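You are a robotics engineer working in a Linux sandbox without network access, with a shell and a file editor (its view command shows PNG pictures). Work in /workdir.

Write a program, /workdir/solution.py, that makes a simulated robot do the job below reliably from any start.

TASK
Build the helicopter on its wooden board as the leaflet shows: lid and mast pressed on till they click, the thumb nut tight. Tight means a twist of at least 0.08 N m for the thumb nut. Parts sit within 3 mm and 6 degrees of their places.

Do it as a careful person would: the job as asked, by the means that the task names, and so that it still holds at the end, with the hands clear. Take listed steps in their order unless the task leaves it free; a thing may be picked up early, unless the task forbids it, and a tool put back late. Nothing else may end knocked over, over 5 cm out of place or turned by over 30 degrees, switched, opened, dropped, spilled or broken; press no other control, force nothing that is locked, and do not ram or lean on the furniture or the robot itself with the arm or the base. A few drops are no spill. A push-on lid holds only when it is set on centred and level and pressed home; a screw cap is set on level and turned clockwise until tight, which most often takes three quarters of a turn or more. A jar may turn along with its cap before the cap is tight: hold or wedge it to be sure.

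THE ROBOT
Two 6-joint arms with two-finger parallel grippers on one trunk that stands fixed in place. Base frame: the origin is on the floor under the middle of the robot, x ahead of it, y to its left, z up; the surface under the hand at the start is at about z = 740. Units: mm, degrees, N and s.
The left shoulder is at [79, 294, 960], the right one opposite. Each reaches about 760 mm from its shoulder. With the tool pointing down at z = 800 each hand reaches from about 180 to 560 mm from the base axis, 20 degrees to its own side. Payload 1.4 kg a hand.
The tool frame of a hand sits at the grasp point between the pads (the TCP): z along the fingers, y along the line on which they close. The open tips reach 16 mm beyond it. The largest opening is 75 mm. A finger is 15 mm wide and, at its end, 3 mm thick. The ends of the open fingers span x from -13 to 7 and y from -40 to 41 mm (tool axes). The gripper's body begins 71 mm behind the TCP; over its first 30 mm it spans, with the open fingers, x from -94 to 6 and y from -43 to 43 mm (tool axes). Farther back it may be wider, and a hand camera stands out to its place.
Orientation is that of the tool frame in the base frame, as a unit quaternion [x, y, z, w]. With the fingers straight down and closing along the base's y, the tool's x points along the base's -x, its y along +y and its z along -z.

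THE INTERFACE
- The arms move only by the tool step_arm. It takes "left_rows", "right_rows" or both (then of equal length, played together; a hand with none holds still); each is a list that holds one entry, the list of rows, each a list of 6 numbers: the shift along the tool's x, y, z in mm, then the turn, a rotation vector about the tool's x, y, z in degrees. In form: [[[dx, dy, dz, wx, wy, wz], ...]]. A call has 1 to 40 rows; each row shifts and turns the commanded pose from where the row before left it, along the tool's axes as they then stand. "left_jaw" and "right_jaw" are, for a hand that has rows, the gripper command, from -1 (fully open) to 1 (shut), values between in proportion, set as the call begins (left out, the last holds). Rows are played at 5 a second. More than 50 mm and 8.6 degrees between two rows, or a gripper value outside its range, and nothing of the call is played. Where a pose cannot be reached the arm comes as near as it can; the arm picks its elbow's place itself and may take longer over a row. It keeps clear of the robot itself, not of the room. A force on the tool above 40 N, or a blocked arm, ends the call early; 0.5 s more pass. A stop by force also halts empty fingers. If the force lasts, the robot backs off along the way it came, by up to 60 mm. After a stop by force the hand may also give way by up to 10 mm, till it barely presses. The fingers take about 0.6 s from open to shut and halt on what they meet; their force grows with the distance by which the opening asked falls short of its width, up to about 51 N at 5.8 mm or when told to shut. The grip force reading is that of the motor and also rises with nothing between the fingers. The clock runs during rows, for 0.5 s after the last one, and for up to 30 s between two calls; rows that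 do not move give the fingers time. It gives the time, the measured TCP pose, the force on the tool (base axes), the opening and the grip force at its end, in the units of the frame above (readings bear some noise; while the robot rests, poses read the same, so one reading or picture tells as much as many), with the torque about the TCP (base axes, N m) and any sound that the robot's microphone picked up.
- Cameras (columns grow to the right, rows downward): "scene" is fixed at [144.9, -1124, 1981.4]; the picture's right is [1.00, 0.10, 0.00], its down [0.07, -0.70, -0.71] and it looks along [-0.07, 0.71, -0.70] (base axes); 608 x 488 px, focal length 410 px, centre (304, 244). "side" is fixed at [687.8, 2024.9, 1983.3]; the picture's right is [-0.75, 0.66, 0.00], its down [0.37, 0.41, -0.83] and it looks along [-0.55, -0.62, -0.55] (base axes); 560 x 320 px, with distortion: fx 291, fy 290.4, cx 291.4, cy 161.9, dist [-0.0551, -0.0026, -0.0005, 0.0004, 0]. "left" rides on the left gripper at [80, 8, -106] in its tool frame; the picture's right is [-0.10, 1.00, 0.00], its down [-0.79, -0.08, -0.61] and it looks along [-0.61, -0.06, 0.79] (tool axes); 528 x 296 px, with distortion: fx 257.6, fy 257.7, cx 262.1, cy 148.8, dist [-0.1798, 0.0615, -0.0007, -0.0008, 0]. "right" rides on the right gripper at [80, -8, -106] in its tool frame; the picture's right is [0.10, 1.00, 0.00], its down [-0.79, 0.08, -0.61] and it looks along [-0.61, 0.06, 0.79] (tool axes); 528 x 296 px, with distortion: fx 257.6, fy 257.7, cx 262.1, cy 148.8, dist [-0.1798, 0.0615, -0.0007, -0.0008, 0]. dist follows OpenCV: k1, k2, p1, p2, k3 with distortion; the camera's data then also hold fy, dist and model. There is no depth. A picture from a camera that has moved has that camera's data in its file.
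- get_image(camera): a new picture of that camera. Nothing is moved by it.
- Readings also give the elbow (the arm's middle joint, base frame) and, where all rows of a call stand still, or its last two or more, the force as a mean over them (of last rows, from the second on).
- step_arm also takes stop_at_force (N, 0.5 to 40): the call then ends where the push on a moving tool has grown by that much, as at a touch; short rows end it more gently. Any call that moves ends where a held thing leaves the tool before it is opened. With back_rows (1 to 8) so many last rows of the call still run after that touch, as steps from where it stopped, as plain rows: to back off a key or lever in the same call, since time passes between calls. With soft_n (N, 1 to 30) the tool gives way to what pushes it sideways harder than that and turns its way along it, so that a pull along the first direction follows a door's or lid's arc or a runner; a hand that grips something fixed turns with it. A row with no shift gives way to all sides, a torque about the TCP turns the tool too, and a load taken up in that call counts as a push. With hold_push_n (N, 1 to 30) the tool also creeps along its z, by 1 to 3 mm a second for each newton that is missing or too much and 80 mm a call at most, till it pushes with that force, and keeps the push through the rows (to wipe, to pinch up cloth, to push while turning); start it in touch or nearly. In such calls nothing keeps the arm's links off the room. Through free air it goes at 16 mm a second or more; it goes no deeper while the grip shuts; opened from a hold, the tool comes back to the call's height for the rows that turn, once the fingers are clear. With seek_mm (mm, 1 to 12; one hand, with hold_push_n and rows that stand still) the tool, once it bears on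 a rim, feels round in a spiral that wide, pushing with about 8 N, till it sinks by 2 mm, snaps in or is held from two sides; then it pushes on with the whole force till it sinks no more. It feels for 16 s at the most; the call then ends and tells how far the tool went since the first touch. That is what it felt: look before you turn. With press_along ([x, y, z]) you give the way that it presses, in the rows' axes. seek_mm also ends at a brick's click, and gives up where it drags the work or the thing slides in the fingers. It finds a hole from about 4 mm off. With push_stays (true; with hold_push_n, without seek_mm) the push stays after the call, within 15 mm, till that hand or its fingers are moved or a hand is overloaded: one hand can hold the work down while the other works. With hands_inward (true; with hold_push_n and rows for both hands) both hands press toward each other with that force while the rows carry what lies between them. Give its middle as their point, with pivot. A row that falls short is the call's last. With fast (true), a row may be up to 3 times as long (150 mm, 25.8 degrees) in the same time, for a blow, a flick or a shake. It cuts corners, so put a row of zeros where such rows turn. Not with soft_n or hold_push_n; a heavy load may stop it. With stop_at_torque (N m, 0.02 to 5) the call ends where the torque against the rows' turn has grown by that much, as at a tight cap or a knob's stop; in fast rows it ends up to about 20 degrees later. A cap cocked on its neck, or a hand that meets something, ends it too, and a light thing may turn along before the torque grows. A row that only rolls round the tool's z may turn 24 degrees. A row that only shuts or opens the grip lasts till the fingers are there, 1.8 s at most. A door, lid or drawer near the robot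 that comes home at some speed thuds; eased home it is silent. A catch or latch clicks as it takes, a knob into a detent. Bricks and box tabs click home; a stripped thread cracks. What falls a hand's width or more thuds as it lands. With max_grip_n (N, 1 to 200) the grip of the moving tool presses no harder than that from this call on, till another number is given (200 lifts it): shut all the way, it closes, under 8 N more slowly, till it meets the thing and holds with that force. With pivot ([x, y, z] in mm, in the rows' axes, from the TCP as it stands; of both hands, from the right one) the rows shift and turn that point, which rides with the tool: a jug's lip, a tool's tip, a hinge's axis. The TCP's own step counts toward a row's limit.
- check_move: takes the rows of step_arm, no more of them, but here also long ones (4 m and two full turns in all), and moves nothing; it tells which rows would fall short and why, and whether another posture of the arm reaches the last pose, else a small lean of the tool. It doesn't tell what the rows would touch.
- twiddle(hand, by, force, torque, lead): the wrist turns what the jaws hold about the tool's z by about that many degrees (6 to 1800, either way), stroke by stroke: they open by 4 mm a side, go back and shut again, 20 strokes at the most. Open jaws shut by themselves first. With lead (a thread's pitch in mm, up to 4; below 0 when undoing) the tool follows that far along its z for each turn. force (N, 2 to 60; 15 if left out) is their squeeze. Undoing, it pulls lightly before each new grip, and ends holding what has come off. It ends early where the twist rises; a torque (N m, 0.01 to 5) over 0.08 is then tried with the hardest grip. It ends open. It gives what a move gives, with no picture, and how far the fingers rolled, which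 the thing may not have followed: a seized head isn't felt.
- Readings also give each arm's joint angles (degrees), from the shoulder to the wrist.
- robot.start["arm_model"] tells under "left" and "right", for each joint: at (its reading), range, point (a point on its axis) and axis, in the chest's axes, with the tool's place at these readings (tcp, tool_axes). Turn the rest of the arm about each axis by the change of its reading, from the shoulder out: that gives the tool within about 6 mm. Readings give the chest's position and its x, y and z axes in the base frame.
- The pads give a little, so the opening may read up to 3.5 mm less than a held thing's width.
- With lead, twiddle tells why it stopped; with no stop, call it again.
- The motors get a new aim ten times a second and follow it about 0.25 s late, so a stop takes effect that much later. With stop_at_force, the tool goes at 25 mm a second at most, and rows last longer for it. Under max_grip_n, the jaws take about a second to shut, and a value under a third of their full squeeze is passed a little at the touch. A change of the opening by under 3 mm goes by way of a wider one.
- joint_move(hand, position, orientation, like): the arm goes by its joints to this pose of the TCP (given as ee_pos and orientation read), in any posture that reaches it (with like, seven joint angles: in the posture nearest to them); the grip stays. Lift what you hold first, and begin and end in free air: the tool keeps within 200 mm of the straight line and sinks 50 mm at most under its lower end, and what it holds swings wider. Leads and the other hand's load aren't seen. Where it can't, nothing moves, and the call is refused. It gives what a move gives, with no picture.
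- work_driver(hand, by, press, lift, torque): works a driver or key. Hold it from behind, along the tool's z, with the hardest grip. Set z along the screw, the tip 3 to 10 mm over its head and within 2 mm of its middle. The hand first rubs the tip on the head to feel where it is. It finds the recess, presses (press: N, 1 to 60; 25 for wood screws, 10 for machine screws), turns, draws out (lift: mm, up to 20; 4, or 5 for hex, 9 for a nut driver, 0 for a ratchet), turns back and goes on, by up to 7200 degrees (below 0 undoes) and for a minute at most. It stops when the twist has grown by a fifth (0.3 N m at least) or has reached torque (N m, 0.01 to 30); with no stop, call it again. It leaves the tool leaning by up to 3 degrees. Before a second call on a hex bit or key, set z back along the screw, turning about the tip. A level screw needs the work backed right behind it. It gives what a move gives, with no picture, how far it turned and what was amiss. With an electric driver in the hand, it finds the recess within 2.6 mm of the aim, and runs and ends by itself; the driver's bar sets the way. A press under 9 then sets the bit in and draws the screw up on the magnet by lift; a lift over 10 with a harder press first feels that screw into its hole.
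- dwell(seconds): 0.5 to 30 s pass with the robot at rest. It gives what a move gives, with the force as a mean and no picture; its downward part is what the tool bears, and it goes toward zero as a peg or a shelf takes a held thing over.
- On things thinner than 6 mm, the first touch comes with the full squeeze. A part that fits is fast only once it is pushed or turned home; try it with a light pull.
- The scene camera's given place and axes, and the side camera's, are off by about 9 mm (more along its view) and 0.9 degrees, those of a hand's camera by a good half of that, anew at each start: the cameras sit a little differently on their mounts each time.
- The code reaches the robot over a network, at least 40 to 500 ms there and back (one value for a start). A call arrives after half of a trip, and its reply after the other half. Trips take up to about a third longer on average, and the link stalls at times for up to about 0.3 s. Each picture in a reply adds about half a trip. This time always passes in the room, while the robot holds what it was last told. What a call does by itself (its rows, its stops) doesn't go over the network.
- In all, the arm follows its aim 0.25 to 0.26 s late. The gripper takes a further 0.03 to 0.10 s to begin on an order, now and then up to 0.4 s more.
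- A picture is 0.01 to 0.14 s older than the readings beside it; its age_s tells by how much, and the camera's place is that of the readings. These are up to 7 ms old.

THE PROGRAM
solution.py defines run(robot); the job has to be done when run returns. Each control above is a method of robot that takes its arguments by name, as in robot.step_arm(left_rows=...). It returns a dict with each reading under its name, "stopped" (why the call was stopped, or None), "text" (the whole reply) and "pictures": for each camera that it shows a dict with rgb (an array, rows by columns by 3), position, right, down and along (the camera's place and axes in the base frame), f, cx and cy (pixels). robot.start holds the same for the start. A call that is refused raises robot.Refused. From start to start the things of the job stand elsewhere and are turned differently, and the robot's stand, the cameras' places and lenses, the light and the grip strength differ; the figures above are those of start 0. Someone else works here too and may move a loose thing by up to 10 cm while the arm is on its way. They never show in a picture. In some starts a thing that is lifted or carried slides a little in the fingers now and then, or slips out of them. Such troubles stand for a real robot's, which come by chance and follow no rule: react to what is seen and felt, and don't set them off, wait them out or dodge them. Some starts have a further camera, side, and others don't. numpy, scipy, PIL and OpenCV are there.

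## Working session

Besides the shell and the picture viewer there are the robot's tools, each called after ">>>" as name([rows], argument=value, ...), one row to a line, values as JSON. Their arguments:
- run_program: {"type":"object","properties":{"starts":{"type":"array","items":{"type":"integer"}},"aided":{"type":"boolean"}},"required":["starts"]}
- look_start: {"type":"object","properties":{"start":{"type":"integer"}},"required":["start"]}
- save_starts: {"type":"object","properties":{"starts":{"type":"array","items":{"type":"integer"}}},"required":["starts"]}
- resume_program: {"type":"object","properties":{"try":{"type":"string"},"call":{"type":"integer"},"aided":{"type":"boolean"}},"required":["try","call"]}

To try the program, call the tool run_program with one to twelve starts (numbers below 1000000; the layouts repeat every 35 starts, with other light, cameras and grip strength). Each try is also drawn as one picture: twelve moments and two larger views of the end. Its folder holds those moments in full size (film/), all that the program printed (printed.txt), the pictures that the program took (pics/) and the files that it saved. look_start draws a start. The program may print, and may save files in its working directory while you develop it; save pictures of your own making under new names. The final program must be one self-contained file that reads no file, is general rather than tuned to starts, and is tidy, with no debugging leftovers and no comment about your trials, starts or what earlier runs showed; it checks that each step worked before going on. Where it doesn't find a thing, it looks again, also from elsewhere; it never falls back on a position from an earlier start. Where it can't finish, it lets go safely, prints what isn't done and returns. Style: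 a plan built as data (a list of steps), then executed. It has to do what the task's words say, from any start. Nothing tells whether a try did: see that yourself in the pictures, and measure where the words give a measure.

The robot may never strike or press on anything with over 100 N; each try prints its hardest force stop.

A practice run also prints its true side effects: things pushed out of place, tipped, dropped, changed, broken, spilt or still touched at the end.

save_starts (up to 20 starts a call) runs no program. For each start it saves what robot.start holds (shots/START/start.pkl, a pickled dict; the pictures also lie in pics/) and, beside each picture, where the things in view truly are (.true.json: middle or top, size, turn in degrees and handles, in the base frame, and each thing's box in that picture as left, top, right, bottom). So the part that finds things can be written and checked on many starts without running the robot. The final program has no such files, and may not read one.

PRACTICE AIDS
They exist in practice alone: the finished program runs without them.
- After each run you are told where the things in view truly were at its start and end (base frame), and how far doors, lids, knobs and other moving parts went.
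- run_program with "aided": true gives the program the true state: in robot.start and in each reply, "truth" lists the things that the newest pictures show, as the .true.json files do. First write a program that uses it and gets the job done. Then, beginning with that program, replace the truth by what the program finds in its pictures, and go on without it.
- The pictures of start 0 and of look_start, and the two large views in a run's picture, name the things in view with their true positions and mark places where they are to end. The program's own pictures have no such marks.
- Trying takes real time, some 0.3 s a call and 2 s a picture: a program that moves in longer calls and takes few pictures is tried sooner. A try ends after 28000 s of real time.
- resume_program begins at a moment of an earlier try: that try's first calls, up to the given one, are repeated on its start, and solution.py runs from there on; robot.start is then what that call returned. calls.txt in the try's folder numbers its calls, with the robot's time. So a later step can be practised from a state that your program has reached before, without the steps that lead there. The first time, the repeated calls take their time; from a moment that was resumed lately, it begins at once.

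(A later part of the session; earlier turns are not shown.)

```bash
cd /workdir && cat src/j_find.py src/h_bench.py
```

```text
# ---------------------------------------------------------------- finding things

HUES = {"red": (-10, 10), "orange": (6, 23), "wood": (22, 40), "yellow": (35, 60), "green": (110, 150), "blue": (205, 235)}
SEARCHED = np.array([[150.0, -700.0], [850.0, 700.0]])
CLUTTER = (Shape([], [box(1000, 1600, 0, 125, 660)], skin=50.0), pose(TABLE * UP))  # where things not yet found may stand
HINTED, FOUND, SURE = 0.36, 0.49, 0.58  # how well a shape matches a picture


def table_grid(stride, area=SEARCHED):
    return np.mgrid[area[0, 0]:area[1, 0]:stride, area[0, 1]:area[1, 1]:stride, TABLE:TABLE + 1].reshape(3, -1).T


class Scan:
    """A picture, made ready for a search for things that stand on the table."""

    def __init__(self, view, screens):
        self.view, self.screens, self.open = view, [], np.ones(view.rgb.shape[:2], bool)
        low, high = view.rgb.min(2), view.rgb.max(2)
        white = np.median(view.rgb[(low > 0.8 * high) & (high >= np.percentile(high, 55)) | (high == high.max())], axis=0)
        hue, saturation, value = cv2.split(cv2.cvtColor((view.rgb / white).astype(np.float32), cv2.COLOR_RGB2HSV))
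        self.colours = {name: (np.abs(wrap(hue - (a + b) / 2)) < (b - a) / 2) & (saturation > 0.28) & (value > 0.22)
                        for name, (a, b) in HUES.items()}
        busy, pale = cv2.GaussianBlur(view.edge_map(0).max(0), (0, 0), 7) > 0.025, (saturation < 0.2) & (value > 0.42)
        self.colours.update(pale=pale, light=pale & busy & (value > 0.6), dim=(saturation < 0.3) & busy & (value < 0.9),
                            dark=(saturation < 0.45) & (value < 0.5))
        self.cover(screens)

    def cover(self, screens):
        """Leaves out what lies behind the screens."""
        view = self.view
        pixels = np.mgrid[1:view.size[1]:3, 1:view.size[0]:3][::-1].transpose(1, 2, 0)
        hidden = view.hidden(view.on_plane(pixels, TABLE + 2), screens).reshape(pixels.shape[:2]).astype(np.uint8)
        self.open &= cv2.resize(cv2.dilate(hidden, np.ones((3, 3))), tuple(view.size), interpolation=cv2.INTER_NEAREST) == 0
        self.screens += screens

    def pixels(self, P):
        """The columns and rows of points, and which of them show."""
        uv = self.view.project(P)
        u, v = np.moveaxis(np.clip(uv + 0.5, 0, self.view.size - 1).astype(np.int32), -1, 0)
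        return u, v, self.view.inside(uv) & self.open[v, u]

    def colour_share(self, marks, places, R):
        """For a thing at each of the places, the least share of any of its marks that has the right colour."""
        shares = [np.ones(len(places))]
        for colour, points in marks:
            u, v, shown = self.pixels(places[:, None] + points @ R.T)
            shares.append(np.where(shown, self.colours[colour][v, u], 0.55).mean(1))
        return np.min(shares, axis=0)

    def edge_strength(self, kind, places, R, reach):
        """For a thing at each of the places, how clear the edges on its top are, and which of them show."""
        P, tangent = kind.shape.P[kind.probes] @ R.T, kind.shape.tangent[kind.probes] @ R.T
        u, v, shown = self.pixels(places[:, None] + P)
        middles = places[:, None] + P.mean(0)
        C, run = apply(inv(self.view.T), middles), tangent @ self.view.T[:3, :3]
        run = run[:, :2] - run[:, 2:] * C[..., :2] / C[..., 2:]
        layer = np.round(np.arctan2(run[..., 0], -run[..., 1]) * 8 / np.pi).astype(int) % 8
        return self.view.edge_map(reach)[layer, v, u], shown

    def proposals(self, kind):
        """The few poses on the table at which the picture looks most like a kind of thing."""
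        radius = np.linalg.norm(kind.shape.corners[:, :2], axis=1).max()
        stride, reach = (2.0, 0) if radius < 15 else (3.0, 1) if radius < 70 else (5.0, 2)
        shown = (places[self.view.inside(self.view.project(places))] for places in portions(table_grid(stride)))
        likely = np.vstack([places[self.colour_share(kind.marks[:1], places, np.eye(3)) > 0.7] for places in shown])
        yaws, rows = np.linspace(0, kind.period, int(np.radians(kind.period) * radius / stride / 1.4) + 1, endpoint=False), []
        for yaw, places in itertools.product(yaws, portions(likely)):
            R = turn((0, 0, yaw))
            share = self.colour_share(kind.marks[1:], places, R)
            strength, shown = self.edge_strength(kind, places[share > 0.58], R, reach)
            scores = np.where(shown, strength, 0.1).mean(1) + 0.1 * share[share > 0.58]
            rows.append(np.c_[scores, places[share > 0.58, :2], np.full(len(scores), yaw)])
        rows = np.vstack(rows)
        for _ in range(4):
            if len(rows):
                _, x, y, yaw = rows[rows[:, 0].argmax()]
                yield flat(x, y, TABLE, yaw)
                alike = np.abs(wrap(rows[:, 3] - yaw, kind.period or 360)) < 30
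                rows = rows[~alike | (np.hypot(rows[:, 1] - x, rows[:, 2] - y) > 15)]

    def verify(self, kind, T, slant):
        """Fits a proposal, given how far the camera may be slanted."""
        sight = np.r_[kind.shape.middle - (inv(T) @ self.view.T)[:3, 3], 0, 0, 0]
        doubt = np.diag([2.0, 2.0, 1.0, 1 + slant, 1 + slant, 3.0]) ** 2 + np.outer(sight, sight) * (0.015 + 0.015 * slant) ** 2
        fit = Fit(self.view, kind.shape, T, doubt, self.screens)
        place, R = fit.T[None, :3, 3], fit.T[:3, :3]
        if self.edge_strength(kind, place, R, 0)[1].mean() < kind.showing or self.colour_share(kind.marks, place, R) < 0.6 or fit.seen < 20:
            fit.match = 0.0
        return T, fit

    def finds(self, kind, slant):
        """The proposals with their fits, the best first. Each is tried against the turned pose that looks almost the same."""
        tried = [max((self.verify(kind, T @ other, slant) for other in (np.eye(4), *kind.lookalikes)), key=lambda pair: pair[1].match)
                 for T in self.proposals(kind)]
        return sorted((pair for pair in tried if pair[1].match > HINTED), key=lambda pair: -pair[1].match)

    def sheet_scores(self, places, yaw):
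        """How much brighter than its surroundings the leaflet's rim would be at each of the places."""
        light, sides = cv2.GaussianBlur(np.log(self.view.rgb.min(2) + 20), (0, 0), 1), []
        for inset in (6, -8):
            rim = [(210 - inset) * side * Y + height * SHEET_UP for side in (1, -1) for height in range(15, 200, 30)]
            rim += [y * Y + inset * SHEET_UP for y in range(-195, 196, 30)]
            u, v, shown = self.pixels(places[:, None] + apply(flat(0, 0, 2, yaw), rim))
            sides.append(np.where(shown, light[v, u], np.nan))
        return np.nan_to_num(np.clip(sides[0] - sides[1], -0.15, 0.15)).mean(1)


def overlap(shape, T, thing):
    """Whether a shape at a pose would be where a thing is."""
    D = inv(T) @ thing.T
    return min(shape.distance(apply(D, [thing.shape.middle]), 10), thing.shape.distance(apply(inv(D), [shape.middle]), 10)) < 6


def accept(bench, arm, name, T, fit):
    """Takes a find for one of the things of that name, unless it contradicts better ones."""
    ousted = [t for t in bench.resting(bench.leaflet) if overlap(KINDS[name].shape, T, t)]
    peers = [t for t in bench.unsure(name) if t.match < fit.match]
    if not peers or any(t.built or t.match >= fit.match for t in ousted):
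        return
    thing = min(peers, key=lambda t: (t not in ousted, t.match, not t.known or norm(t.T[:3, 3] - T[:3, 3]) > 130, t.known))
    for other in ousted:
        other.known, other.match = False, 0.0
    thing.lies_at(T, 60, 10)
    thing.take_in(arm.camera, fit)
    thing.oriented = name != "mast"


def discover(bench, arm):
    """Takes a picture, and searches it for the things whose places are not sure."""
    bench.look(arm)
    view, names = arm.view, [name for name, kind in KINDS.items() if kind.marks and bench.unsure(name)]
    scan = Scan(view, bench.robot_screens(arm, arm.tool.T, arm.opening))
    covered = [t for t in bench.things if t is bench.leaflet or t.parent is bench.holder]
    for name in names:
        view.T = arm.camera.T
        sure = [t for t in bench.resting(*covered) if t.built or t.match >= SURE]
        scan.cover([(t.shape, t.T, 1.0) for t in sure])
        covered += sure
        slant = np.sqrt(np.diag(arm.camera.doubt(bench.room))[3:].min())
        pegs = tuple(round(t.local[1, 3], 1) for t in bench.things if t.parent is bench.holder)
        for T, fit in scan.finds(rack(pegs) if name == "holder" else KINDS[name], slant):
            if fit.match >= FOUND:
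                accept(bench, arm, name, T, fit)
            else:
                bench.hints[name].append((fit.match, *T[:3, 3]))
    view.T = arm.camera.T
    return scan


def find(bench, thing):
    """Looks for a thing: where it was last, where pictures have hinted at it, and then all over the table."""
    spots = [thing.T[:3, 3]] * (2 if thing.T[2, 3] else 0) + [np.array(hint[1:]) for hint in sorted(bench.hints.pop(thing.name, []))[:-4:-1]]
    middle = (spots + [SEARCHED.mean(0)])[0][:2]
    spots += sorted(table_grid(220, SEARCHED + [[70, 150], [0, 0]]), key=lambda spot: norm(spot[:2] - middle))
    for spot in spots:
        spot = np.r_[spot[:2], TABLE]
        for arm in sorted(bench.arms, key=lambda arm: -arm.outward * spot[1]):
            if not arm.load and bench.watch(arm, spot, [], arm.view.T[:3, 2], [CLUTTER], (275, 340, 400, 470), (34, 48, 62)):
                discover(bench, arm)
                break
        if thing.match > HINTED:
            return
    raise Trouble(f"the {thing.name} is nowhere to be seen")


def orient(bench, mast):
    """Finds how the mast's square socket is turned, which shows only from low down."""
    socket = apply(mast.T, (0, 0, 8))
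    for arm in sorted(bench.arms, key=lambda arm: -arm.outward * socket[1]):
        if not arm.load and bench.watch(arm, socket, [mast], np.zeros(3), [], (150, 185, 225, 275, 340), (8, 14, 20, 26)):
            if not bench.look(arm, mast)[0]:
                mast.match = 0.0
                raise Trouble("the mast is not where it was")
            arm.view.T, screens = arm.camera.T, bench.screens(arm, mast, arm.tool.T, arm.opening)
            poses = [mast.T @ flat(0, 0, 0, yaw) for yaw in range(-45, 45, 9)]
            fits = [Fit(arm.view, MAST_FOOT, T, np.diag([0.5, 0.5, 0.5, 0.3, 0.3, 4]) ** 2, screens, T) for T in poses]
            mast.rename(flat(0, 0, 0, yaw_of(inv(mast.T) @ max(fits, key=lambda fit: fit.match).T)))
            break
    mast.oriented = True


# Where a left tool stands to look over its half of the table: x, y, z, heading, and lean away from the shoulder.
OUTLOOKS = [(340, 130, 960, -25, 0), (430, 80, 940, -25, 12), (215, 130, 935, -60, -10), (440, 300, 960, 0, 8),
            (225, 300, 940, 0, -16), (370, 470, 955, 15, 3), (190, 460, 940, 55, -12)]


def outlook(arm, x, y, z, heading, lean):
    return pose((x, y * arm.outward, z), turn((0, 0, heading * arm.outward)) @ turn((0, -lean, 0)) @ DOWN)


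def survey(bench, _step):
    """Looks over the table with both hands' cameras, and finds all things."""
    places, yaws = table_grid(8, np.array([[450, -400], [880, 300]])), range(-14, 15, 2)
    sheet_scores = np.zeros((len(yaws), len(places)))
    for arm in bench.arms:
        bench.park(arm)
        bench.learn_mount(arm)
    for arm in bench.arms:
        for number, place in enumerate(OUTLOOKS):
            opening = WIDEST if number < 2 else 0
            path = bench.path(arm, outlook(arm, *place), opening)
            if path:
                bench.follow(arm, path, opening)
                if opening:
                    bench.learn_mount(arm)
                scan = discover(bench, arm)
                if scan.view.T[0, 2] > 0.4:
                    sheet_scores += [scan.sheet_scores(places, yaw) for yaw in yaws]
        bench.park(arm)
    yaw, place = np.unravel_index(sheet_scores.argmax(), sheet_scores.shape)
    bench.leaflet.lies_at(flat(*places[place], yaws[yaw]), 0, 0)
    for thing in bench.things:
        if thing.kind.marks and thing.match < HINTED:
            with contextlib.suppress(Trouble):
                find(bench, thing)
    if not bench.board.known:
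        raise Trouble("the board is not found")
    bench.note_spread()
    return True


# ---------------------------------------------------------------- looking and travelling

INVENTORY = ["board", "holder", "leaflet", "fuselage", "lid", "mast", "red rotor", "blue rotor", "panel", "nut",
             *2 * ["cell", "spacer"], *4 * ["leg"]]
MATCHED, SURPRISING = 0.3, 40.0
REACHING = np.array([1, 1, 1, 0.6, 0.5, 0.4])  # how far each joint swings the hand, compared with the first


class Bench:
    """Both arms and all things."""

    def __init__(self, robot):
        self.room, self.sounds = Room(), collections.Counter()
        self.arms = [Arm(robot, self.room, hand, self.sounds) for hand in ("left", "right")]
        self.things = [Thing(self.room, name) for name in INVENTORY]
        self.board, self.holder, self.leaflet = self.things[:3]
        self.hints = collections.defaultdict(list)
        for leg, y in zip(self.things[-4:], HOLDER_PEGS):
            leg.put(self.holder, flat(0, y, 0), (0.4, 0.4, 0.2, 0.5, 0.3, 1.5))
            leg.known = True

    def named(self, name):
        return [t for t in self.things if t.name == name]

    def other(self, arm):
        return self.arms[1 - self.arms.index(arm)]

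    def latched(self):
        """How many catches have clicked and not popped open again."""
        return self.sounds["snap"] - self.sounds["pop"]

    def holding(self, thing):
        return next((arm for arm in self.arms if arm.load is thing), None)

    def carrier(self, thing):
        """The holder for a leg that hangs on it, else the thing itself."""
        return self.holder if thing.parent is self.holder else thing

    def placed(self):
        return [t for t in self.things if t.known and (t.parent is not self.holder or self.holder.known)]

    def resting(self, *but):
        return [t for t in self.placed() if t not in but and not self.holding(t)]

    def unsure(self, name):
        return [t for t in self.named(name) if t.match < SURE and not t.built and not self.holding(t)]

    def note_spread(self):
        """Notes how far the things spread in x and y, since the table reaches at least that far."""
        feet = np.vstack([apply(t.T, t.shape.corners[t.shape.corners[:, 2] < 6]) for t in self.resting(self.leaflet)])
        self.spread = np.array([feet.min(0), feet.max(0)])[:, :2]

    def fixtures(self, *but):
        return [(t.shape, t.T) for t in self.resting(*but)]

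    def robot_screens(self, arm, T, opening):
        return [(*body, 1.5) for body in gripper(T, opening)[:1] + self.other(arm).bodies()[:5]] + [(BEAM, np.eye(4), -6)]

    def screens(self, arm, thing, T, opening):
        """All that may hide a thing from the camera of an arm whose tool is at T."""
        return self.robot_screens(arm, T, opening) + [(t.shape, t.T, 0.3) for t in self.placed() if t not in (thing, self.leaflet)]

    def trial(self, arm, thing, expected, leeway):
        """Fits a thing in the arm's last picture, near a pose and with some leeway over its doubt."""
        arm.view.T, screens = arm.camera.T, self.screens(arm, thing, arm.tool.T, arm.opening)
        return Fit(arm.view, thing.shape, expected, thing.doubt(arm.camera) + leeway @ leeway.T, screens)

    def fit(self, arm, thing):
        """Fits a thing and takes it in if it matches. None tells that too little of it shows."""
        fit = self.trial(arm, thing, thing.T, carry(pose(-thing.shape.middle)) * (0.8, 0.8, 0.8, 0.3, 0.3, 0.5))
        if fit.seen < 18:
            return None
        if fit.match < MATCHED or fit.surprise > SURPRISING:
            thing.match = 0.0
            return False
        thing.take_in(arm.camera, fit)
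        return True

    def study(self, arm, *wanted):
        """Fits the things in the arm's last picture, the best known first. Tells for each wanted one whether it is there."""
        near = [t for t in self.placed() if t is not self.leaflet
                and (t in wanted or norm(t.T[:3, 3] - arm.view.T[:3, 3]) < 400 + t.shape.radius)]
        found = {t: self.fit(arm, t) for t in sorted(near, key=lambda t: np.trace(t.doubt(self.room)) / t.shape.radius ** 2)}
        return [found.get(t) for t in wanted]

    def look(self, arm, *wanted):
        arm.picture()
        return self.study(arm, *wanted)

    def learn_mount(self, arm):
        """Finds the open fingers in a picture, which tells how the arm's camera sits."""
        arm.picture()
        for _ in range(2):
            arm.view.T = arm.camera.T
            expected = arm.tool.T
            fit = Fit(arm.view, jaws(round(arm.opening)), expected, arm.tool.doubt(arm.camera))
            if fit.match > MATCHED:
                arm.tool.observe(arm.camera, inv(arm.view.T) @ expected, fit.info, fit.pull)
                return

    def path(self, arm, T, opening, spare=18.0):
        """Joint readings by way of which the arm gets to a tool pose with room to spare, or None."""
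        obstacles = self.fixtures() + self.other(arm).bodies()
        load = [(arm.load.shape, arm.load.local)] if arm.load else []
        ends, rng = np.array([arm.q, arm.tool.readings_for(T)]), np.random.default_rng(0)
        if not arm.chain.margin(ends[1]) > 0:
            return None
        rooms = np.array([arm.room_at(arm.tool.at(q), opening, obstacles, load) for q in ends])
        if rooms[1] < 0.5:
            return None

        def free(q):
            needed = min(spare, *(rooms - 1 + np.abs(q - ends).max(1) * spare / 26))
            return needed < 0 or arm.room_at(arm.tool.at(q), opening, obstacles, load, needed) >= needed

        def clear(A, B):
            shares = np.linspace(0, 1, int(np.abs((B - A) * REACHING).max() * 6 / spare) + 3)[1:-1]
            return all(free(A + s * (B - A)) for s in rng.permutation(shares))

        stops = [arm.tool.readings_for(arm.home)] + [np.r_[q[0], -15, 85, 75, 90, q[5]] for q in ends]
        for q in ends:
            tool = arm.tool.at(q)
            inward = unit((arm.chain.point[0] - tool[:3, 3]) * (1, 1, 0))
            stops += [arm.tool.roughly_for(shifted(tool, up * UP + pull * inward)) for up in (35, 90, 170) for pull in (-50, 0, 50, 120)]
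            stops += [arm.tool.roughly_for(backed(tool, d)) for d in (50, 120)]
        shares = np.clip(rng.uniform(-0.5, 1.5, (60, 6)), 0, 1)
        stops += list(ends[0] + shares * (ends[1] - ends[0]) + rng.normal((0, -10, -10, 0, 0, 0), 12, (60, 6)))
        stops = np.vstack([ends, *(q for q in stops if arm.chain.margin(q) > 4)])
        lengths, good = np.linalg.norm((stops[:, None] - stops) * REACHING, axis=2) + 8, {(0, 0), (1, 1)}
        for _ in range(400):
            before, route = dijkstra(lengths, indices=0, return_predecessors=True)[1], [1]
            while route[0] > 0:
                route.insert(0, before[route[0]])
            if route[0] < 0:
                break
            for a, b in [*zip(route, route), *zip(route, route[1:])]:
                if (a, b) in good or (free(stops[a]) if a == b else clear(stops[a], stops[b])):
                    good.add((a, b))
                else:
                    lengths[slice(None) if a == b else a, b] = np.inf
                    break
            else:
                return list(stops[route[1:]])
        return None

    def travel(self, arm, T, opening=None):
        """Takes the tool to a pose through free air; the other arm makes way if it has to."""
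        width = arm.opening if opening is None else opening
        path = self.path(arm, T, width)
        if path is None and not self.other(arm).load and T is not arm.home:
            self.park(self.other(arm))
            path = self.path(arm, T, width)
        path = path or self.path(arm, T, width, 8.0)
        if path is None:
            raise Trouble(f"the {arm.hand} arm finds no free way")
        self.follow(arm, path, opening)

    def follow(self, arm, path, opening):
        """Goes along a path. The jaws move on the way, or at its end if they have no room where it begins."""
        cramped = opening is not None and arm.room_at(arm.tool.T, max(opening, arm.opening), self.fixtures(), reach=4) < 4
        arm.steer(path, 0.7 if arm.load else 1.0, rest=2, opening=None if cramped else opening)
        if cramped:
            arm.jaws(opening)

    def make_way(self, arm, T):
        """Parks an empty arm if it is close to where the other one is to go."""
        other = self.other(arm)
        if not arm.load and clearance(arm.bodies(), gripper(T, WIDEST) + other.links(other.tool.readings_for(T)), 45) < 45:
            self.park(arm)

    def park(self, arm):
        if norm(gap(arm.tool.T, arm.home)) > 30:
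            self.travel(arm, arm.home)

    def watch(self, arm, point, subjects, across, keep_off, distances=(185, 225, 275, 340), rises=(12, 22, 34, 48, 62)):
        """Takes an empty hand to where its camera shows the subjects well, looking at a point from across a direction."""
        view, cameras, costs = copy.copy(arm.view), [], []
        for distance, heading, rise, roll in itertools.product(distances, range(0, 360, 15), rises, (-35, 0, 35)):
            sight = turn((0, 0, heading)) @ turn((0, rise, 0)) @ X
            level = unit(np.cross(UP, sight))
            R = np.c_[level, np.cross(sight, level), sight] @ turn((0, 0, roll)) @ turn((-12, 0, 0))
            cameras.append(pose(point - distance * sight, R))
            costs.append(distance / 90 + 3 * (unit(sight[:2]) @ unit(across[:2])) ** 2 + abs(rise - np.median(rises) + 6) / 30 + abs(roll) / 150)
        tools = np.array(cameras) @ inv(arm.camera.local)
        costs = costs + 0.5 * arm.strain(tools)
        obstacles, best = self.fixtures() + self.other(arm).bodies() + keep_off, []
        for k in np.argsort(costs):
            if costs[k] > min(best, default=(20,))[0]:
                break
            if arm.room_at(tools[k], WIDEST, obstacles, reach=30) >= 25:
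                view.T = cameras[k]
                shown = [len(Edges(view, t.shape, t.T, self.screens(arm, t, tools[k], WIDEST), 150).P) for t in subjects]
                shown = shown or [np.sum(~view.hidden(point + ring(30, 10), self.screens(arm, None, tools[k], WIDEST)))]
                best.append((costs[k] + sum(60 / (n + 5) for n in shown), k))
        for _, k in sorted(best)[:4]:
            path = self.path(arm, tools[k], WIDEST)
            if path:
                self.follow(arm, path, WIDEST)
                return True
        return False
```

```bash
cd /workdir && cat src/i_route.py src/d_parts.py
```

```text
# ---------------------------------------------------------------- choosing grasps

APPROACH, HOVER = 45.0, 22.0  # how far from a grasp, and from a first touch, travel ends
TIGHT, DRAG_OPENING = 1.6, 56

# How an arm holds a thing: the tool's pose on it, the width there, the axis in the tool about which it may roll,
# and whether that is firm enough for fitting; then by how much it is turned in its place, and how far it is let slide.
Hold = collections.namedtuple("Hold", "cost arm grasp width spindle firm spin drop", defaults=(0, 0))


def crowding(room):
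    return np.inf if room < TIGHT else (max(7 - room, 0) / 4) ** 2


def cheapest(bounds, extra, tries=400):
    """The index with the least bound plus extra cost, and that sum; the extra is worked out only where it can matter."""
    best = np.inf, None
    for flat_index in np.argsort(bounds, axis=None)[:tries]:
        index = np.unravel_index(flat_index, bounds.shape)
        if bounds[index] >= best[0] - 0.25:
            break
        best = min(best, (bounds[index] + extra(*index), index), key=lambda pair: pair[0])
    return best


class Options:
    """What each grasp of one arm on a thing costs, at the places where the thing is or may be."""

    def __init__(self, bench, arm, thing, step, goal, afresh=False, coming=()):
        self.arm, self.thing, self.step, self.kind = arm, thing, step, thing.kind
        self.fixtures, self.goals = bench.fixtures(thing) + list(coming), np.array([goal] if thing.guided else thing.kind.twins(goal))
        self.tower = [(shape, T) for shape, T in self.fixtures if T[2, 3] > TABLE + 95 and not thing.guided]
        self.giver = None if afresh else bench.holding(thing)
        if self.giver is arm:
            self.grasps, self.width, self.spindle, self.firm = (np.array([v]) for v in (inv(thing.local), *arm.hold[3:6]))
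            self.cost, self.taking = np.zeros((2, 1))
        else:
            kind = thing.kind
            self.grasps, self.width, self.spindle, self.firm, self.cost = kind.grasps, kind.width, kind.spindle, kind.firm, kind.cost
            self.taking = self.strain(thing.T, 0 if self.giver or thing.guided else thing.lift) + arm.shunning(thing.T @ self.grasps)
        costs = [self.strain(T, step.depth + HOVER) + self.lean(T) + arm.shunning(T @ self.grasps) for T in self.goals]
        self.fitting = np.where(self.firm, costs, np.inf)
        for name in ("take_room", "fit_room", "takers", "fitters"):
            setattr(self, name, functools.lru_cache(None)(getattr(self, name)))

    def lean(self, T):
        return (1 + (T @ self.grasps)[:, 2, 2]) * 3

    def strain(self, T, lift, which=slice(None)):
        """The strain of the grasps with the thing at a pose or a stack of them, on the way in, and lifted."""
        tools = T[..., None, :, :] @ self.grasps[which]
        cost = self.arm.strain(tools)
        good = np.isfinite(cost)
        others = [tools[good] @ pose(-APPROACH * UP), pose(lift * UP) @ tools[good]]
        cost[good] = np.max([cost[good], *(0.5 * self.arm.strain(other) for other in others)], axis=0)
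        return cost

    def own_room(self, g):
        return 0.0 if self.giver is self.arm else self.kind.grasp_room(g)

    def way_room(self, T, g, slack, obstacles):
        room = 7.0
        for d in (0, 15, APPROACH):
            if room >= TIGHT:
                room = self.arm.room_at(backed(T @ self.grasps[g], d), self.width[g] + slack, obstacles, reach=room)
        return room

    def take_room(self, g):
        if self.giver is self.arm or self.own_room(g):
            return self.own_room(g)
        if self.giver:
            return crowding(self.way_room(self.thing.T, g, PICK_SLACK, self.fixtures + self.giver.bodies()[:5]) - 2)
        return self.place_room(self.thing.T, g)

    def place_room(self, T, g):
        """The cost of a grasp at a place away from the board; the arm should pass the mast and the rotors with room to spare."""
        cost, tool, room = crowding(self.way_room(T, g, PICK_SLACK, self.fixtures)), T @ self.grasps[g], 40.0
        if self.tower and np.isfinite(cost):
            for near in (tool, backed(tool, APPROACH), raised(tool, 50), raised(tool, 110)):
                room = clearance(gripper(near, self.width[g]) + self.arm.links(np.nan_to_num(self.arm.tool.roughly_for(near))), self.tower, room)
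        return cost + ((40 - room) / 8) ** 2

    def fit_room(self, twin, g):
        """The cost of putting the thing in its place, and from how high above it the jaws let it slide down."""
        best, T = (np.inf, 0), self.goals[twin]
        entering = raised(T, self.step.depth) @ self.grasps[g]
        if not self.own_room(g) and self.arm.room_at(entering, self.width[g], self.fixtures, reach=2) >= TIGHT:
            for drop in (0, 3, 6, 9, 12, 16, 20, 25, 30):
                if drop <= self.step.drop and drop / 12 < best[0]:
                    best = min(best, (drop / 12 + crowding(self.way_room(raised(T, drop), g, RELEASE_SLACK, self.fixtures)), drop))
        return best

    def hold(self, cost, g, *fitting):
        return Hold(cost, self.arm, self.grasps[g], self.width[g], self.spindle[g], self.firm[g], *fitting)

    def direct(self):
        """The best grasp that serves both for taking the thing and for fitting it."""
        cost, index = cheapest(self.fitting + self.taking + self.cost,
                               lambda twin, g: self.take_room(g) + (self.fit_room(twin, g)[0] if np.isfinite(self.take_room(g)) else 0), 3000)
        return self.hold(cost, index[1], index[0] * (self.kind.period or 15), self.fit_room(*index)[1]) if index else None

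    def shortlist(self, bounds, extra, count=24, apart=0.19):
        """These options, some of their best grasps that differ well from each other, and the costs of those."""
        chosen, wanted = {}, np.isfinite(bounds)
        for g in np.argsort(bounds):
            if wanted[g] and len(chosen) < count and np.isfinite(extra(g)):
                chosen[g] = bounds[g] + extra(g)
                wanted &= np.abs((self.grasps - self.grasps[g])[:, :3] * (1, 1, 1, 0.02)).max((1, 2)) > apart
        return self, np.array(list(chosen), int), np.array(list(chosen.values()))

    def takers(self):
        return self.shortlist(self.taking + self.cost, self.take_room, *(() if self.kind.stands else (80, 0.33)))

    def fitters(self):
        return self.shortlist(self.fitting.min(0) + self.cost, lambda g: self.fit_room(self.fitting[:, g].argmin(), g)[0])

    def carriers(self):
        """Grasps from which the thing can be passed on."""
        mixed = np.random.default_rng(0).random(len(self.cost))
        askew = np.abs(self.spindle[:, 2]) if not self.kind.stands else 0
        return self.shortlist(np.where(askew < 0.6, self.cost / 4 + mixed, np.inf), self.own_room, 48, 0.45)


def table_places(bench, thing, coming=()):
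    """Free places on the table, within the spread of the things as they stood at first."""
    corner, cell = np.array([-100.0, -1000.0]), 4.0
    free = np.ones((500, 350), np.uint8)
    for shape, T in bench.fixtures(thing) + list(coming):
        cv2.fillConvexPoly(free, cv2.convexHull(((apply(T, shape.corners)[:, :2] - corner) / cell).astype(np.int32)), 0)
    room = cell * cv2.distanceTransform(free, cv2.DIST_L2, 5)
    (x0, y0), (x1, y1) = np.clip(bench.spread + [[22], [-22]], (215, -560), (560, 560))
    places = np.array([flat(x, y, TABLE, yaw) @ rest for x in np.arange(x0, x1, 30) for y in np.arange(y0, y1, 35)
                       for yaw in range(0, 360, 20) for rest in thing.kind.rests])
    outline = np.c_[thing.shape.skin[::8], np.ones(len(thing.shape.skin[::8]))]
    u, v = ((places[:, :2] @ outline.T - corner[:, None]) / cell).astype(int).transpose(1, 0, 2)
    return places[room[v, u].min(1) > 28]


def resting_place(bench, arm):
    """A place on the table where an arm can lay its load down."""
    places, fixtures = table_places(bench, arm.load), bench.fixtures()
    tools, opening = places @ inv(arm.load.local), arm.hold.width + PICK_SLACK
    _, index = cheapest(arm.strain(tools) + arm.strain(tools @ pose(-APPROACH * UP)) + tools[:, 2, 2],
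                        lambda k: crowding(min(arm.room_at(backed(tools[k], d), opening, fixtures) for d in (0, APPROACH))), 3000)
    if index is None:
        raise Trouble(f"there is no place to lay the {arm.load.name} down")
    return places[index]


def air_places():
    turns = Rotation.random(250, random_state=0).as_matrix()
    return np.array([pose((x, y, z), R) @ pose((-45, 0, -60)) for x, y, z in ((270, 0, 930), (330, 0, 1000), (250, 0, 1040)) for R in turns])


@functools.lru_cache(None)
def hands_apart(grasp, width, other_grasp, other_width):
    """The room between two hands on one thing, also while one of them comes or goes."""
    A, B = (np.frombuffer(g).reshape(4, 4) for g in (grasp, other_grasp))
    room = 20.0
    for a, b in ((0, 0), (0, 25), (25, 0)):
        if room > 12:
            room = clearance(gripper(backed(A, a), width + PICK_SLACK), gripper(backed(B, b), other_width + PICK_SLACK), room)
    return room


def relay_bounds(givers, takers, places):
    """The least cost for each place, each grasp of a first shortlist and each of a second."""
    (first, a, a_cost), (second, b, b_cost) = givers, takers
    lift = 25 * first.kind.stands
    bounds = (first.strain(places, lift, a) + a_cost)[:, :, None] + (second.strain(places, lift, b) + b_cost)[:, None] + 4
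    if not first.kind.stands:
        for i, j in np.argwhere(np.isfinite(bounds).any(0)):
            room = hands_apart(first.grasps[a[i]].tobytes(), first.width[a[i]], second.grasps[b[j]].tobytes(), second.width[b[j]])
            bounds[:, i, j] += crowding(room - 13)
    return bounds


def relay(givers, takers, places):
    """From two shortlists: the best grasp of a first arm, a place to bring the thing to, and the grasp that takes it on there."""
    (first, a, _), (second, b, _) = givers, takers

    @functools.lru_cache(None)
    def room(options, place, g):
        return options.place_room(places[place], g)

    def extra(place, i, j):
        cost = room(first, place, a[i]) + room(second, place, b[j])
        if np.isfinite(cost) and not first.kind.stands:
            tool = places[place] @ first.grasps[a[i]]
            giver = gripper(tool, first.width[a[i]]) + first.arm.links(first.arm.tool.roughly_for(tool))
            cost += crowding(second.way_room(places[place], b[j], PICK_SLACK, giver) - 5)
        return cost

    cost, index = cheapest(relay_bounds(givers, takers, places), extra, 3000)
    return index and (first.hold(cost, a[index[1]]), places[index[0]], second.hold(cost, b[index[2]]))


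def leading_to(options, takers, places):
    """A shortlist of grasps from which one of another shortlist can take over."""
    _, grasps, costs = options.carriers()
    costs = relay_bounds((options, grasps, costs), takers, places).min((0, 2), initial=np.inf)
    best = np.argsort(costs)[:min(14, np.isfinite(costs).sum())]
    return options, grasps[best], costs[best]


def next_move(bench, thing, step, goal, coming=()):
    """The grasp with which the thing goes on; unless it goes straight to its goal, also where and how it is taken over.
    The coming bodies are those that will have been built up before it goes there. No grasp tells that it is out of reach."""
    options = [Options(bench, arm, thing, step, goal) for arm in bench.arms]
    giver, stands = bench.holding(thing), thing.kind.stands
    if thing.parent is bench.room and stands and not any(len(o.takers()[1]) for o in options):
        return None, None, None
    afresh = {o: Options(bench, o.arm, thing, step, goal, True, coming) if o.arm is giver or coming else o for o in options}
    direct = [(afresh[o] if coming else o).direct() for o in options if not (giver and (coming or stands and giver is not o.arm))]
    moves = [(hold._replace(cost=hold.cost - 4 * (hold.arm is giver)), None, None) for hold in direct if hold]
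    if min((hold.cost for hold, *_ in moves), default=np.inf) > 8 + 20 * thing.relays and not thing.guided:
        places = table_places(bench, thing, coming) if stands else air_places()
        pairs = [(a, b) for a in options for b in options if giver in (None, a.arm) and (stands or a is not b)]
        onward = {o: afresh[o].fitters() for o in options}
        for _ in range(3):
            moves += filter(None, [relay(a.takers(), onward[b], places) for a, b in pairs])
            if moves:
                break
            onward = {a: afresh[a].carriers() if stands else leading_to(afresh[a], onward[b], places) for a, b in (options, options[::-1])}
    if not moves:
        raise Trouble(f"no grasp of the {thing.name} is within reach")
    return min(moves, key=lambda move: move[0].cost)


def shy_of(T, distance):
    return raised(backed(T, distance), distance)


def drag_holds(kind):
    """Tool poses on a thing for dragging it, and their costs.
    A ring takes the lowest fingertip in its hole; other things are gripped askew, and turn as the jaws close."""
    if kind.period:
        rows = [(pose(apply(g, PAD) + 2 * UP, turn((0, 0, skew)) @ g[:3, :3] @ turn((0, 0, roll))) @ pose(-PAD), abs(skew) / 6 + abs(roll) / 3)
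                for skew in (-42, -36, -28, -15, 0, 15, 28, 36, 42) for roll in (-12, -6, 0, 6, 12) for g in kind.grasps if g[2, 2] < 0]
    else:
        hole, corners = (kind.shape.corners[:, 2].max() - 1.5) * UP, jaws(DRAG_OPENING).corners
        turns = [turn((0, 0, heading)) @ turn((0, -lean, 0)) @ DOWN @ turn((0, 0, roll))
                 for heading in range(0, 360, 6) for lean in range(30, 81, 4) for roll in (-110, -90, -70, 70, 90, 110)]
        rows = [(pose(hole - R @ corners[(corners @ R[2]).argmin()], R), R[2, 2] + 1) for R in turns]
    return map(np.array, zip(*rows))


def drag_for(bench, thing):
    """The arm, its tool's pose on a thing, and the shifts by which the thing can be dragged nearer to that shoulder."""
    holds, costs = drag_holds(thing.kind)
    tools, fixtures, body = thing.T @ holds, bench.fixtures(thing), [(thing.shape, thing.T)]

    def drag(a, k):
        arm = bench.arms[a]
        if any(arm.room_at(shy_of(tools[k], d), DRAG_OPENING, fixtures + body * bool(d or thing.kind.period), reach=4) < 2.5 for d in (0, 12, 30)):
            return np.inf, []
        inward, lines = unit((arm.chain.point[0] - thing.T[:3, 3]) * (1, 1, 0)), []
        for veer in (0, -30, 30, -60, 60):
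            shifts = list(itertools.takewhile(lambda shift: arm.room_at(shifted(tools[k], shift), DRAG_OPENING, fixtures, reach=4) >= 2.5
                                              and clearance([(thing.shape, shifted(thing.T, shift))], fixtures) > 8,
                                              [distance * turn((0, 0, veer)) @ inward for distance in range(0, 61, 6)]))
            if len(shifts) > 4:
                lines.append(((60 - shifts[-1] @ inward) / 10, shifts))
        return min(lines, key=lambda line: line[0], default=(np.inf, []))

    _, index = cheapest(np.array([arm.strain(tools) + arm.shunning(tools) + costs for arm in bench.arms]), lambda a, k: drag(a, k)[0], 3000)
    if index is None:
        raise Trouble(f"the {thing.name} is out of reach")
    return bench.arms[index[0]], holds[index[1]], drag(*index)[1]


# ---------------------------------------------------------------- the gripper

# Slices of a finger: tool z, x of its far edge, y of its inner and of its outer face. Its near face is at x = 5.5.
FINGER = [(16.4, -5.2, 0.0, 2.5), (2.5, -20.8, 0.5, 5.1), (-9.8, -30.8, 1.05, 7.4), (-27.5, -45.0, 1.7, 14.9),
          (-39.5, -55.0, 2.1, 20.0), (-51.5, -80.0, 2.4, 24.7), (-58.0, -86.0, 3.1, 24.7)]
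PAD = np.array([0.0, 0.0, 10.0])
WIDEST = 75.0
PICK_SLACK, RELEASE_SLACK = 14.0, 7.0  # how much wider than a thing the jaws open
HOUSING = Shape([], [box(110, 96, -90, -64, -44), drum(36, -170, -90, -44, n=10), box(50, 50, -135, -85, -80),
                     apply(pose((86, 0, -114), turn((0, -38, 0))), box(28, 52, -14, 14)), rod(9, (-14, 0, -131), (80, 0, -116), n=6)], skin=9.0)


@functools.lru_cache(None)
def jaws(opening):
    solids, lines = [box(92, opening + 50, -72, -58, -40.5)], []
    for side in (1, -1):
        slices = [np.array([(x, side * (y + opening / 2), z) for x, y in ((5.5, inner), (5.5, outer), (far, outer), (far, inner))])
                  for z, far, inner, outer in FINGER]
        solids += [np.vstack(slices[:3]), np.vstack(slices[2:5]), np.vstack(slices[4:])]
        for a, b in zip(slices[:5], slices[1:]):
            lines += [(np.array([a[1], b[1]]), X), (np.array([a[3], b[3]]), -side * Y)]
        lines += [(slices[0][:2], X), (slices[0][[0, 3]], -side * Y)]
    return Shape([], solids, lines[:], spacing=0.8, skin=4.0)


def gripper(T, opening):
    return [(jaws(round(opening)), T), (HOUSING, T)]


# ---------------------------------------------------------------- the kit

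BOARD_TOP, CRADLE_FLOOR = 20.0, 42.0
PEG_RADIUS = 22.7


def board_shape():
    t, top, outer, pocket = BOARD_TOP, 49.4, (56.7, 66.6), (46.0, 56.3)
    lines = [(rect(*size, z), UP) for size, z in ((pocket, top), (outer, top), (outer, t), (pocket, CRADLE_FLOOR))]
    lines += [(np.array(line), UP) for line in zip(rect(*outer, t), rect(*outer, top))]
    circles = [(ring(12, t, x, y), UP) for x, y, _ in rect(158.5, 158.5, 0)]
    return Shape([box(220, 220, 4, t)], walls(outer, pocket, t, top) + [box(*outer, t, CRADLE_FLOOR)], lines, circles, skin=6.0)


def walls(outer, inner, z0, z1):
    (a, b), (c, d) = outer, inner
    return ([box((a - c) / 2, b, z0, z1, s * (a + c) / 4) for s in (1, -1)]
            + [box(a, (b - d) / 2, z0, z1, 0, s * (b + d) / 4) for s in (1, -1)])


def fuselage_shape(shoulder=38.0, top=43.5, a=50.0, b=40.0, c=44.8, d=34.5, t=2.4, divider=43.0):
    lines = [(rect(a, b, top), UP), (rect(c, d, top), UP), (rect(a, b, shoulder), UP)]
    lines += [(np.array([(x, -d / 2, divider), (x, d / 2, divider)]), UP) for x in (t / 2, -t / 2)]
    return Shape([box(56, 46, 0, shoulder)], walls((a, b), (c, d), shoulder, top) + [box(t, d, shoulder, divider)], lines)


def lid_shape(top=21.7, side=6.7, radius=PEG_RADIUS, peg=34.5, middle_side=7.9, middle=33.4):
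    pegs = [apply(flat(0, 0, 0, 45 + 90 * k), box(side, side, top, peg, radius)) for k in range(4)]
    return Shape([box(56, 46, 0.6, top), box(middle_side, middle_side, top, middle)] + pegs)


def leg_shape(side=14.0, hole=7.2, neck_w=8.0, neck_x=13.0, z0=87.2, z1=95.7, r=2.7, knee_x=24.8, knee_z=91.3,
              ankle_x=88.5, ankle_z=5.0, foot_x=89.0, foot_r=7.8, foot_z=3.5):
    knee = (knee_x, 0, knee_z)
    return Shape([box(side, side, 82, 98), box(neck_x - side / 2, neck_w, z0, z1, (neck_x + side / 2) / 2),
                  drum(foot_r, 0, foot_z, foot_x, n=16), rod(r, (neck_x, 0, knee_z), knee), rod(r, knee, (ankle_x, 0, ankle_z))],
                 [], [(rect(hole, hole, 98), UP), (rect(hole, hole, 82), -UP)])


def holder_shape(base=13.3):
    return Shape([box(30, 160, base, 82, -3.4), box(68.5, 160, 0, base, -4.2)],
                 [box(6.5, 6.5, 82, 94, 0, y) for y in HOLDER_PEGS], skin=5.0)


def mast_shapes(side=20.2, z0=16.0, z1=18.3, boss=13.5, z2=31.7, r=3.95, top=123.7):
    """The mast, and its foot alone."""
    socket, disc = box(side, side, 0, z0), drum(29, z0, z1, n=32)
    return Shape([socket, disc, drum(boss, z1, z2), drum(r, z2, top, n=12)]), Shape([socket], [disc], spacing=0.7)


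def ring_shape(r, height, hole):
    return Shape([drum(r, 0.3, height - 0.4)], [], [(ring(hole, height - 0.4), UP), (ring(hole, 0.3), -UP)])


def panel_shape(t=3.2, r=12.0, hole=4.35, cells=83.2):
    return Shape([box(90, 90, 0, t), drum(r, t, 16)], [], [(ring(hole, 16), UP), (rect(cells, cells, t), UP)])


def rotor_shape(pitch, r=12.2, hole=4.1, z=8.0, w0=3.0, x1=23.0, w1=4.5, x2=41.0, w2=16.5, x3=75.0, w3=14.5, w4=5.5):
    chords = [np.array([(x, w, z + pitch * w), (x, -w, z - pitch * w)]) for x, w in ((r, w0), (x1, w1), (x2, w2), (x3, w3), (150, w4))]
    blades, lines = [], [(ring(hole, 16), UP), (ring(hole, 0), -UP)]
    for half in (chords, [c * (-1, -1, 1) for c in chords]):
        for a, b in zip(half, half[1:]):
            blades.append(np.vstack([a, b, a - 0.2 * UP, b - 0.2 * UP]))
            lines += [(np.array(line), side * UP) for line in zip(a, b) for side in (1, -1)]
        lines += [(chord, side * UP) for chord in half[3:] for side in (1, -1)]
    return Shape([drum(r, 0, 16)], blades, lines)


def sites(point, width, headings, cost=0.0, axis=UP):
    """Places for the pads: their middle, the line on which they close, the width there, a cost, and the axis if it is round there."""
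    across = unit(np.cross(Y, axis))
    return [(np.array(point, float), turn(h * axis) @ across, width, cost, axis * (len(headings) > 1)) for h in headings]


def dots(xs, ys, z):
    return np.array([(x, y, z) for x in xs for y in ys], float)


class Kind:
    """A sort of part: its shape, its colours, the turn after which it looks the same (0: round), and its grasps.
    The points of its first colour lie in a ring. Grasps for carrying are not firm enough for fitting."""

    def __init__(self, shape, marks, period, grips=(), carrying=(), lying=(), socket=0.0, lookalikes=(), showing=0.5, shows_turn=True):
        self.shape, self.marks, self.period, self.socket = shape, marks, period, socket
        self.stands, self.rests = not lying, [pose(-(shape.corners @ R[2]).min() * UP, R) for R in lying or [np.eye(3)]]
        self.lookalikes, self.showing, self.shows_turn = lookalikes, showing, shows_turn and period > 0
        top = np.flatnonzero(shape.sharp & (np.maximum(shape.face_a[:, 2], shape.face_b[:, 2]) > 0.4))
        top = top[~shape.hides(1e4 * UP, shape.P[top], -0.15) | (len(marks) == 0)]
        self.probes = np.random.default_rng(0).permutation(top)[:48]  # edge points that show from above
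        rows = []
        for number, (point, closing, width, cost, axis) in enumerate([*grips, *carrying]):
            first = unit(np.cross(closing, np.cross(closing, UP + 1e-3 * X)))
            for side, angle in itertools.product((1, -1), np.arange(0, 360, 4)):
                z = turn(angle * closing) @ first
                R = np.c_[np.cross(side * closing, z), side * closing, z]
                rows.append((pose(point - R @ PAD, R), width, cost, axis @ R, number < len(grips)))
        if rows:
            self.grasps, self.width, self.cost, self.spindle, self.firm = map(np.array, zip(*rows))

    @functools.lru_cache(None)
    def grasp_room(self, g):
        """No cost if nothing but the pads touches the part in a grasp, else an endless one."""
        body, grasp, width = [(self.shape, np.eye(4))], self.grasps[g], self.width[g]
        clear = (clearance(gripper(grasp, width + 4), body, 2) > 1
                 and all(clearance(gripper(backed(grasp, d), width + PICK_SLACK), body, 4) > 3 for d in (0, 12, 28)))
        return 0.0 if clear else np.inf

    def twins(self, T):
        """The poses in which the part looks as it does at T."""
        return [T @ flat(0, 0, 0, yaw) for yaw in range(0, 360, self.period or 15)]


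def rod_sites():
    knee, down = np.array([24.8, 0, 91.3]), unit((63.7, 0, -86.3))
    around = range(0, 180, 15)
    return sum((sites(knee + s * down, 5.4, around, 1.5 + s / 40, down) for s in (12, 30, 55, 80)), [])


AROUND = range(0, 180, 12)
HOLDER_PEGS = (-57.75, -19.25, 19.25, 57.75)
MAST, MAST_FOOT = mast_shapes()
SHEET_UP = unit((130, 0, 267))
ROTOR_SITES = sites((0, 0, 10.5), 24, range(54, 127, 12)) + sites((0, 0, 19), 24, range(-48, 49, 12), 2.0)
KINDS = {
    "board": Kind(board_shape(), [("wood", ring(70, 20, n=8)), ("wood", rect(190, 190, 20))], 180,
                  lookalikes=[flat(0, 0, 0, 90)], showing=0.7),
    "holder": Kind(holder_shape(), [("wood", ring(12, 35, n=8)), ("wood", dots((-12, 4), (-70, -38, 0, 38, 70), 45))], 360),
    "leaflet": Kind(Shape([], [np.vstack([rect(190, 440, 0, 85), rect(30, 440, 280, 135)])], skin=20.0), [], 360),
    "fuselage": Kind(fuselage_shape(), [("dim", ring(11, 42, n=8)), ("pale", ring(46, 0, n=8))], 180,
                     sites((0, 0, 22), 46, [90]) + sites((0, 0, 22), 56, [0], 0.4)),
    "cell": Kind(Shape([box(19, 32, 0, 50)]), [("green", ring(5, 48, n=4)), ("green", box(13, 26, 4, 47))], 180,
                 sites((0, 0, 41), 32, [90]) + sites((0, 0, 41), 19, [0]), sites((0, 10, 45), 19, [0], 3) + sites((0, -10, 45), 19, [0], 3)),
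    "lid": Kind(lid_shape(), [("light", ring(14, 22, n=8)), ("pale", ring(46, 0, n=8))], 180,
                sites((0, 0, 12), 46, [90]) + sites((0, 0, 12), 56, [0], 0.4)),
    "leg": Kind(leg_shape(), [], 360, sites((0, 0, 92.5), 14, [90]), rod_sites(),
                lying=[turn((roll, 0, 0)) @ turn((0, -45, 0)) for roll in range(-90, 91, 45)], socket=82.0),
    "mast": Kind(MAST, [("dark", ring(22, 18, n=8)), ("pale", ring(45, 0, n=8))], 90, sites((0, 0, 78), 8, AROUND), shows_turn=False),
    **{f"{colour} rotor": Kind(rotor_shape(pitch), [(colour, ring(8, 15, n=6)), (colour, dots((-135, -90, 90, 135), [0], 8)),
                                                    ("dark", dots((-55, 55), [0], 8))], 180, ROTOR_SITES)
       for colour, pitch in (("red", 0.2), ("blue", -0.2))},
    "spacer": Kind(ring_shape(10, 16, 4.2), [("yellow", ring(7, 15, n=6))], 0, sites((0, 0, 10.5), 20, AROUND)),
    "panel": Kind(panel_shape(), [("orange", ring(30, 3, n=8)), ("dark", ring(6, 15, n=4))], 90, sites((0, 0, 15), 24, AROUND)),
    "nut": Kind(ring_shape(13.7, 14, 4.3), [("light", ring(9, 14, n=6)), ("dim", dots([0], [0], 13)), ("pale", ring(24, 0, n=8))], 0,
                sites((0, 0, 10.5), 28, AROUND), sites((0, 0, 14), 28, AROUND, 1.5)),
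}


@functools.lru_cache(None)
def rack(pegs):
    """The holder as it looks with legs on its pegs at these y."""
    holder, leg = KINDS["holder"], KINDS["leg"]
    solids = [s.points for s in holder.shape.solids[:2]] + [s.points + y * Y for y in pegs for s in leg.shape.solids]
    ends = [("dark", np.vstack([dots([0], pegs, 90), dots([89], pegs, 2)]))] if pegs else []
    return Kind(Shape(solids, skin=20.0), holder.marks + ends, 360)
```

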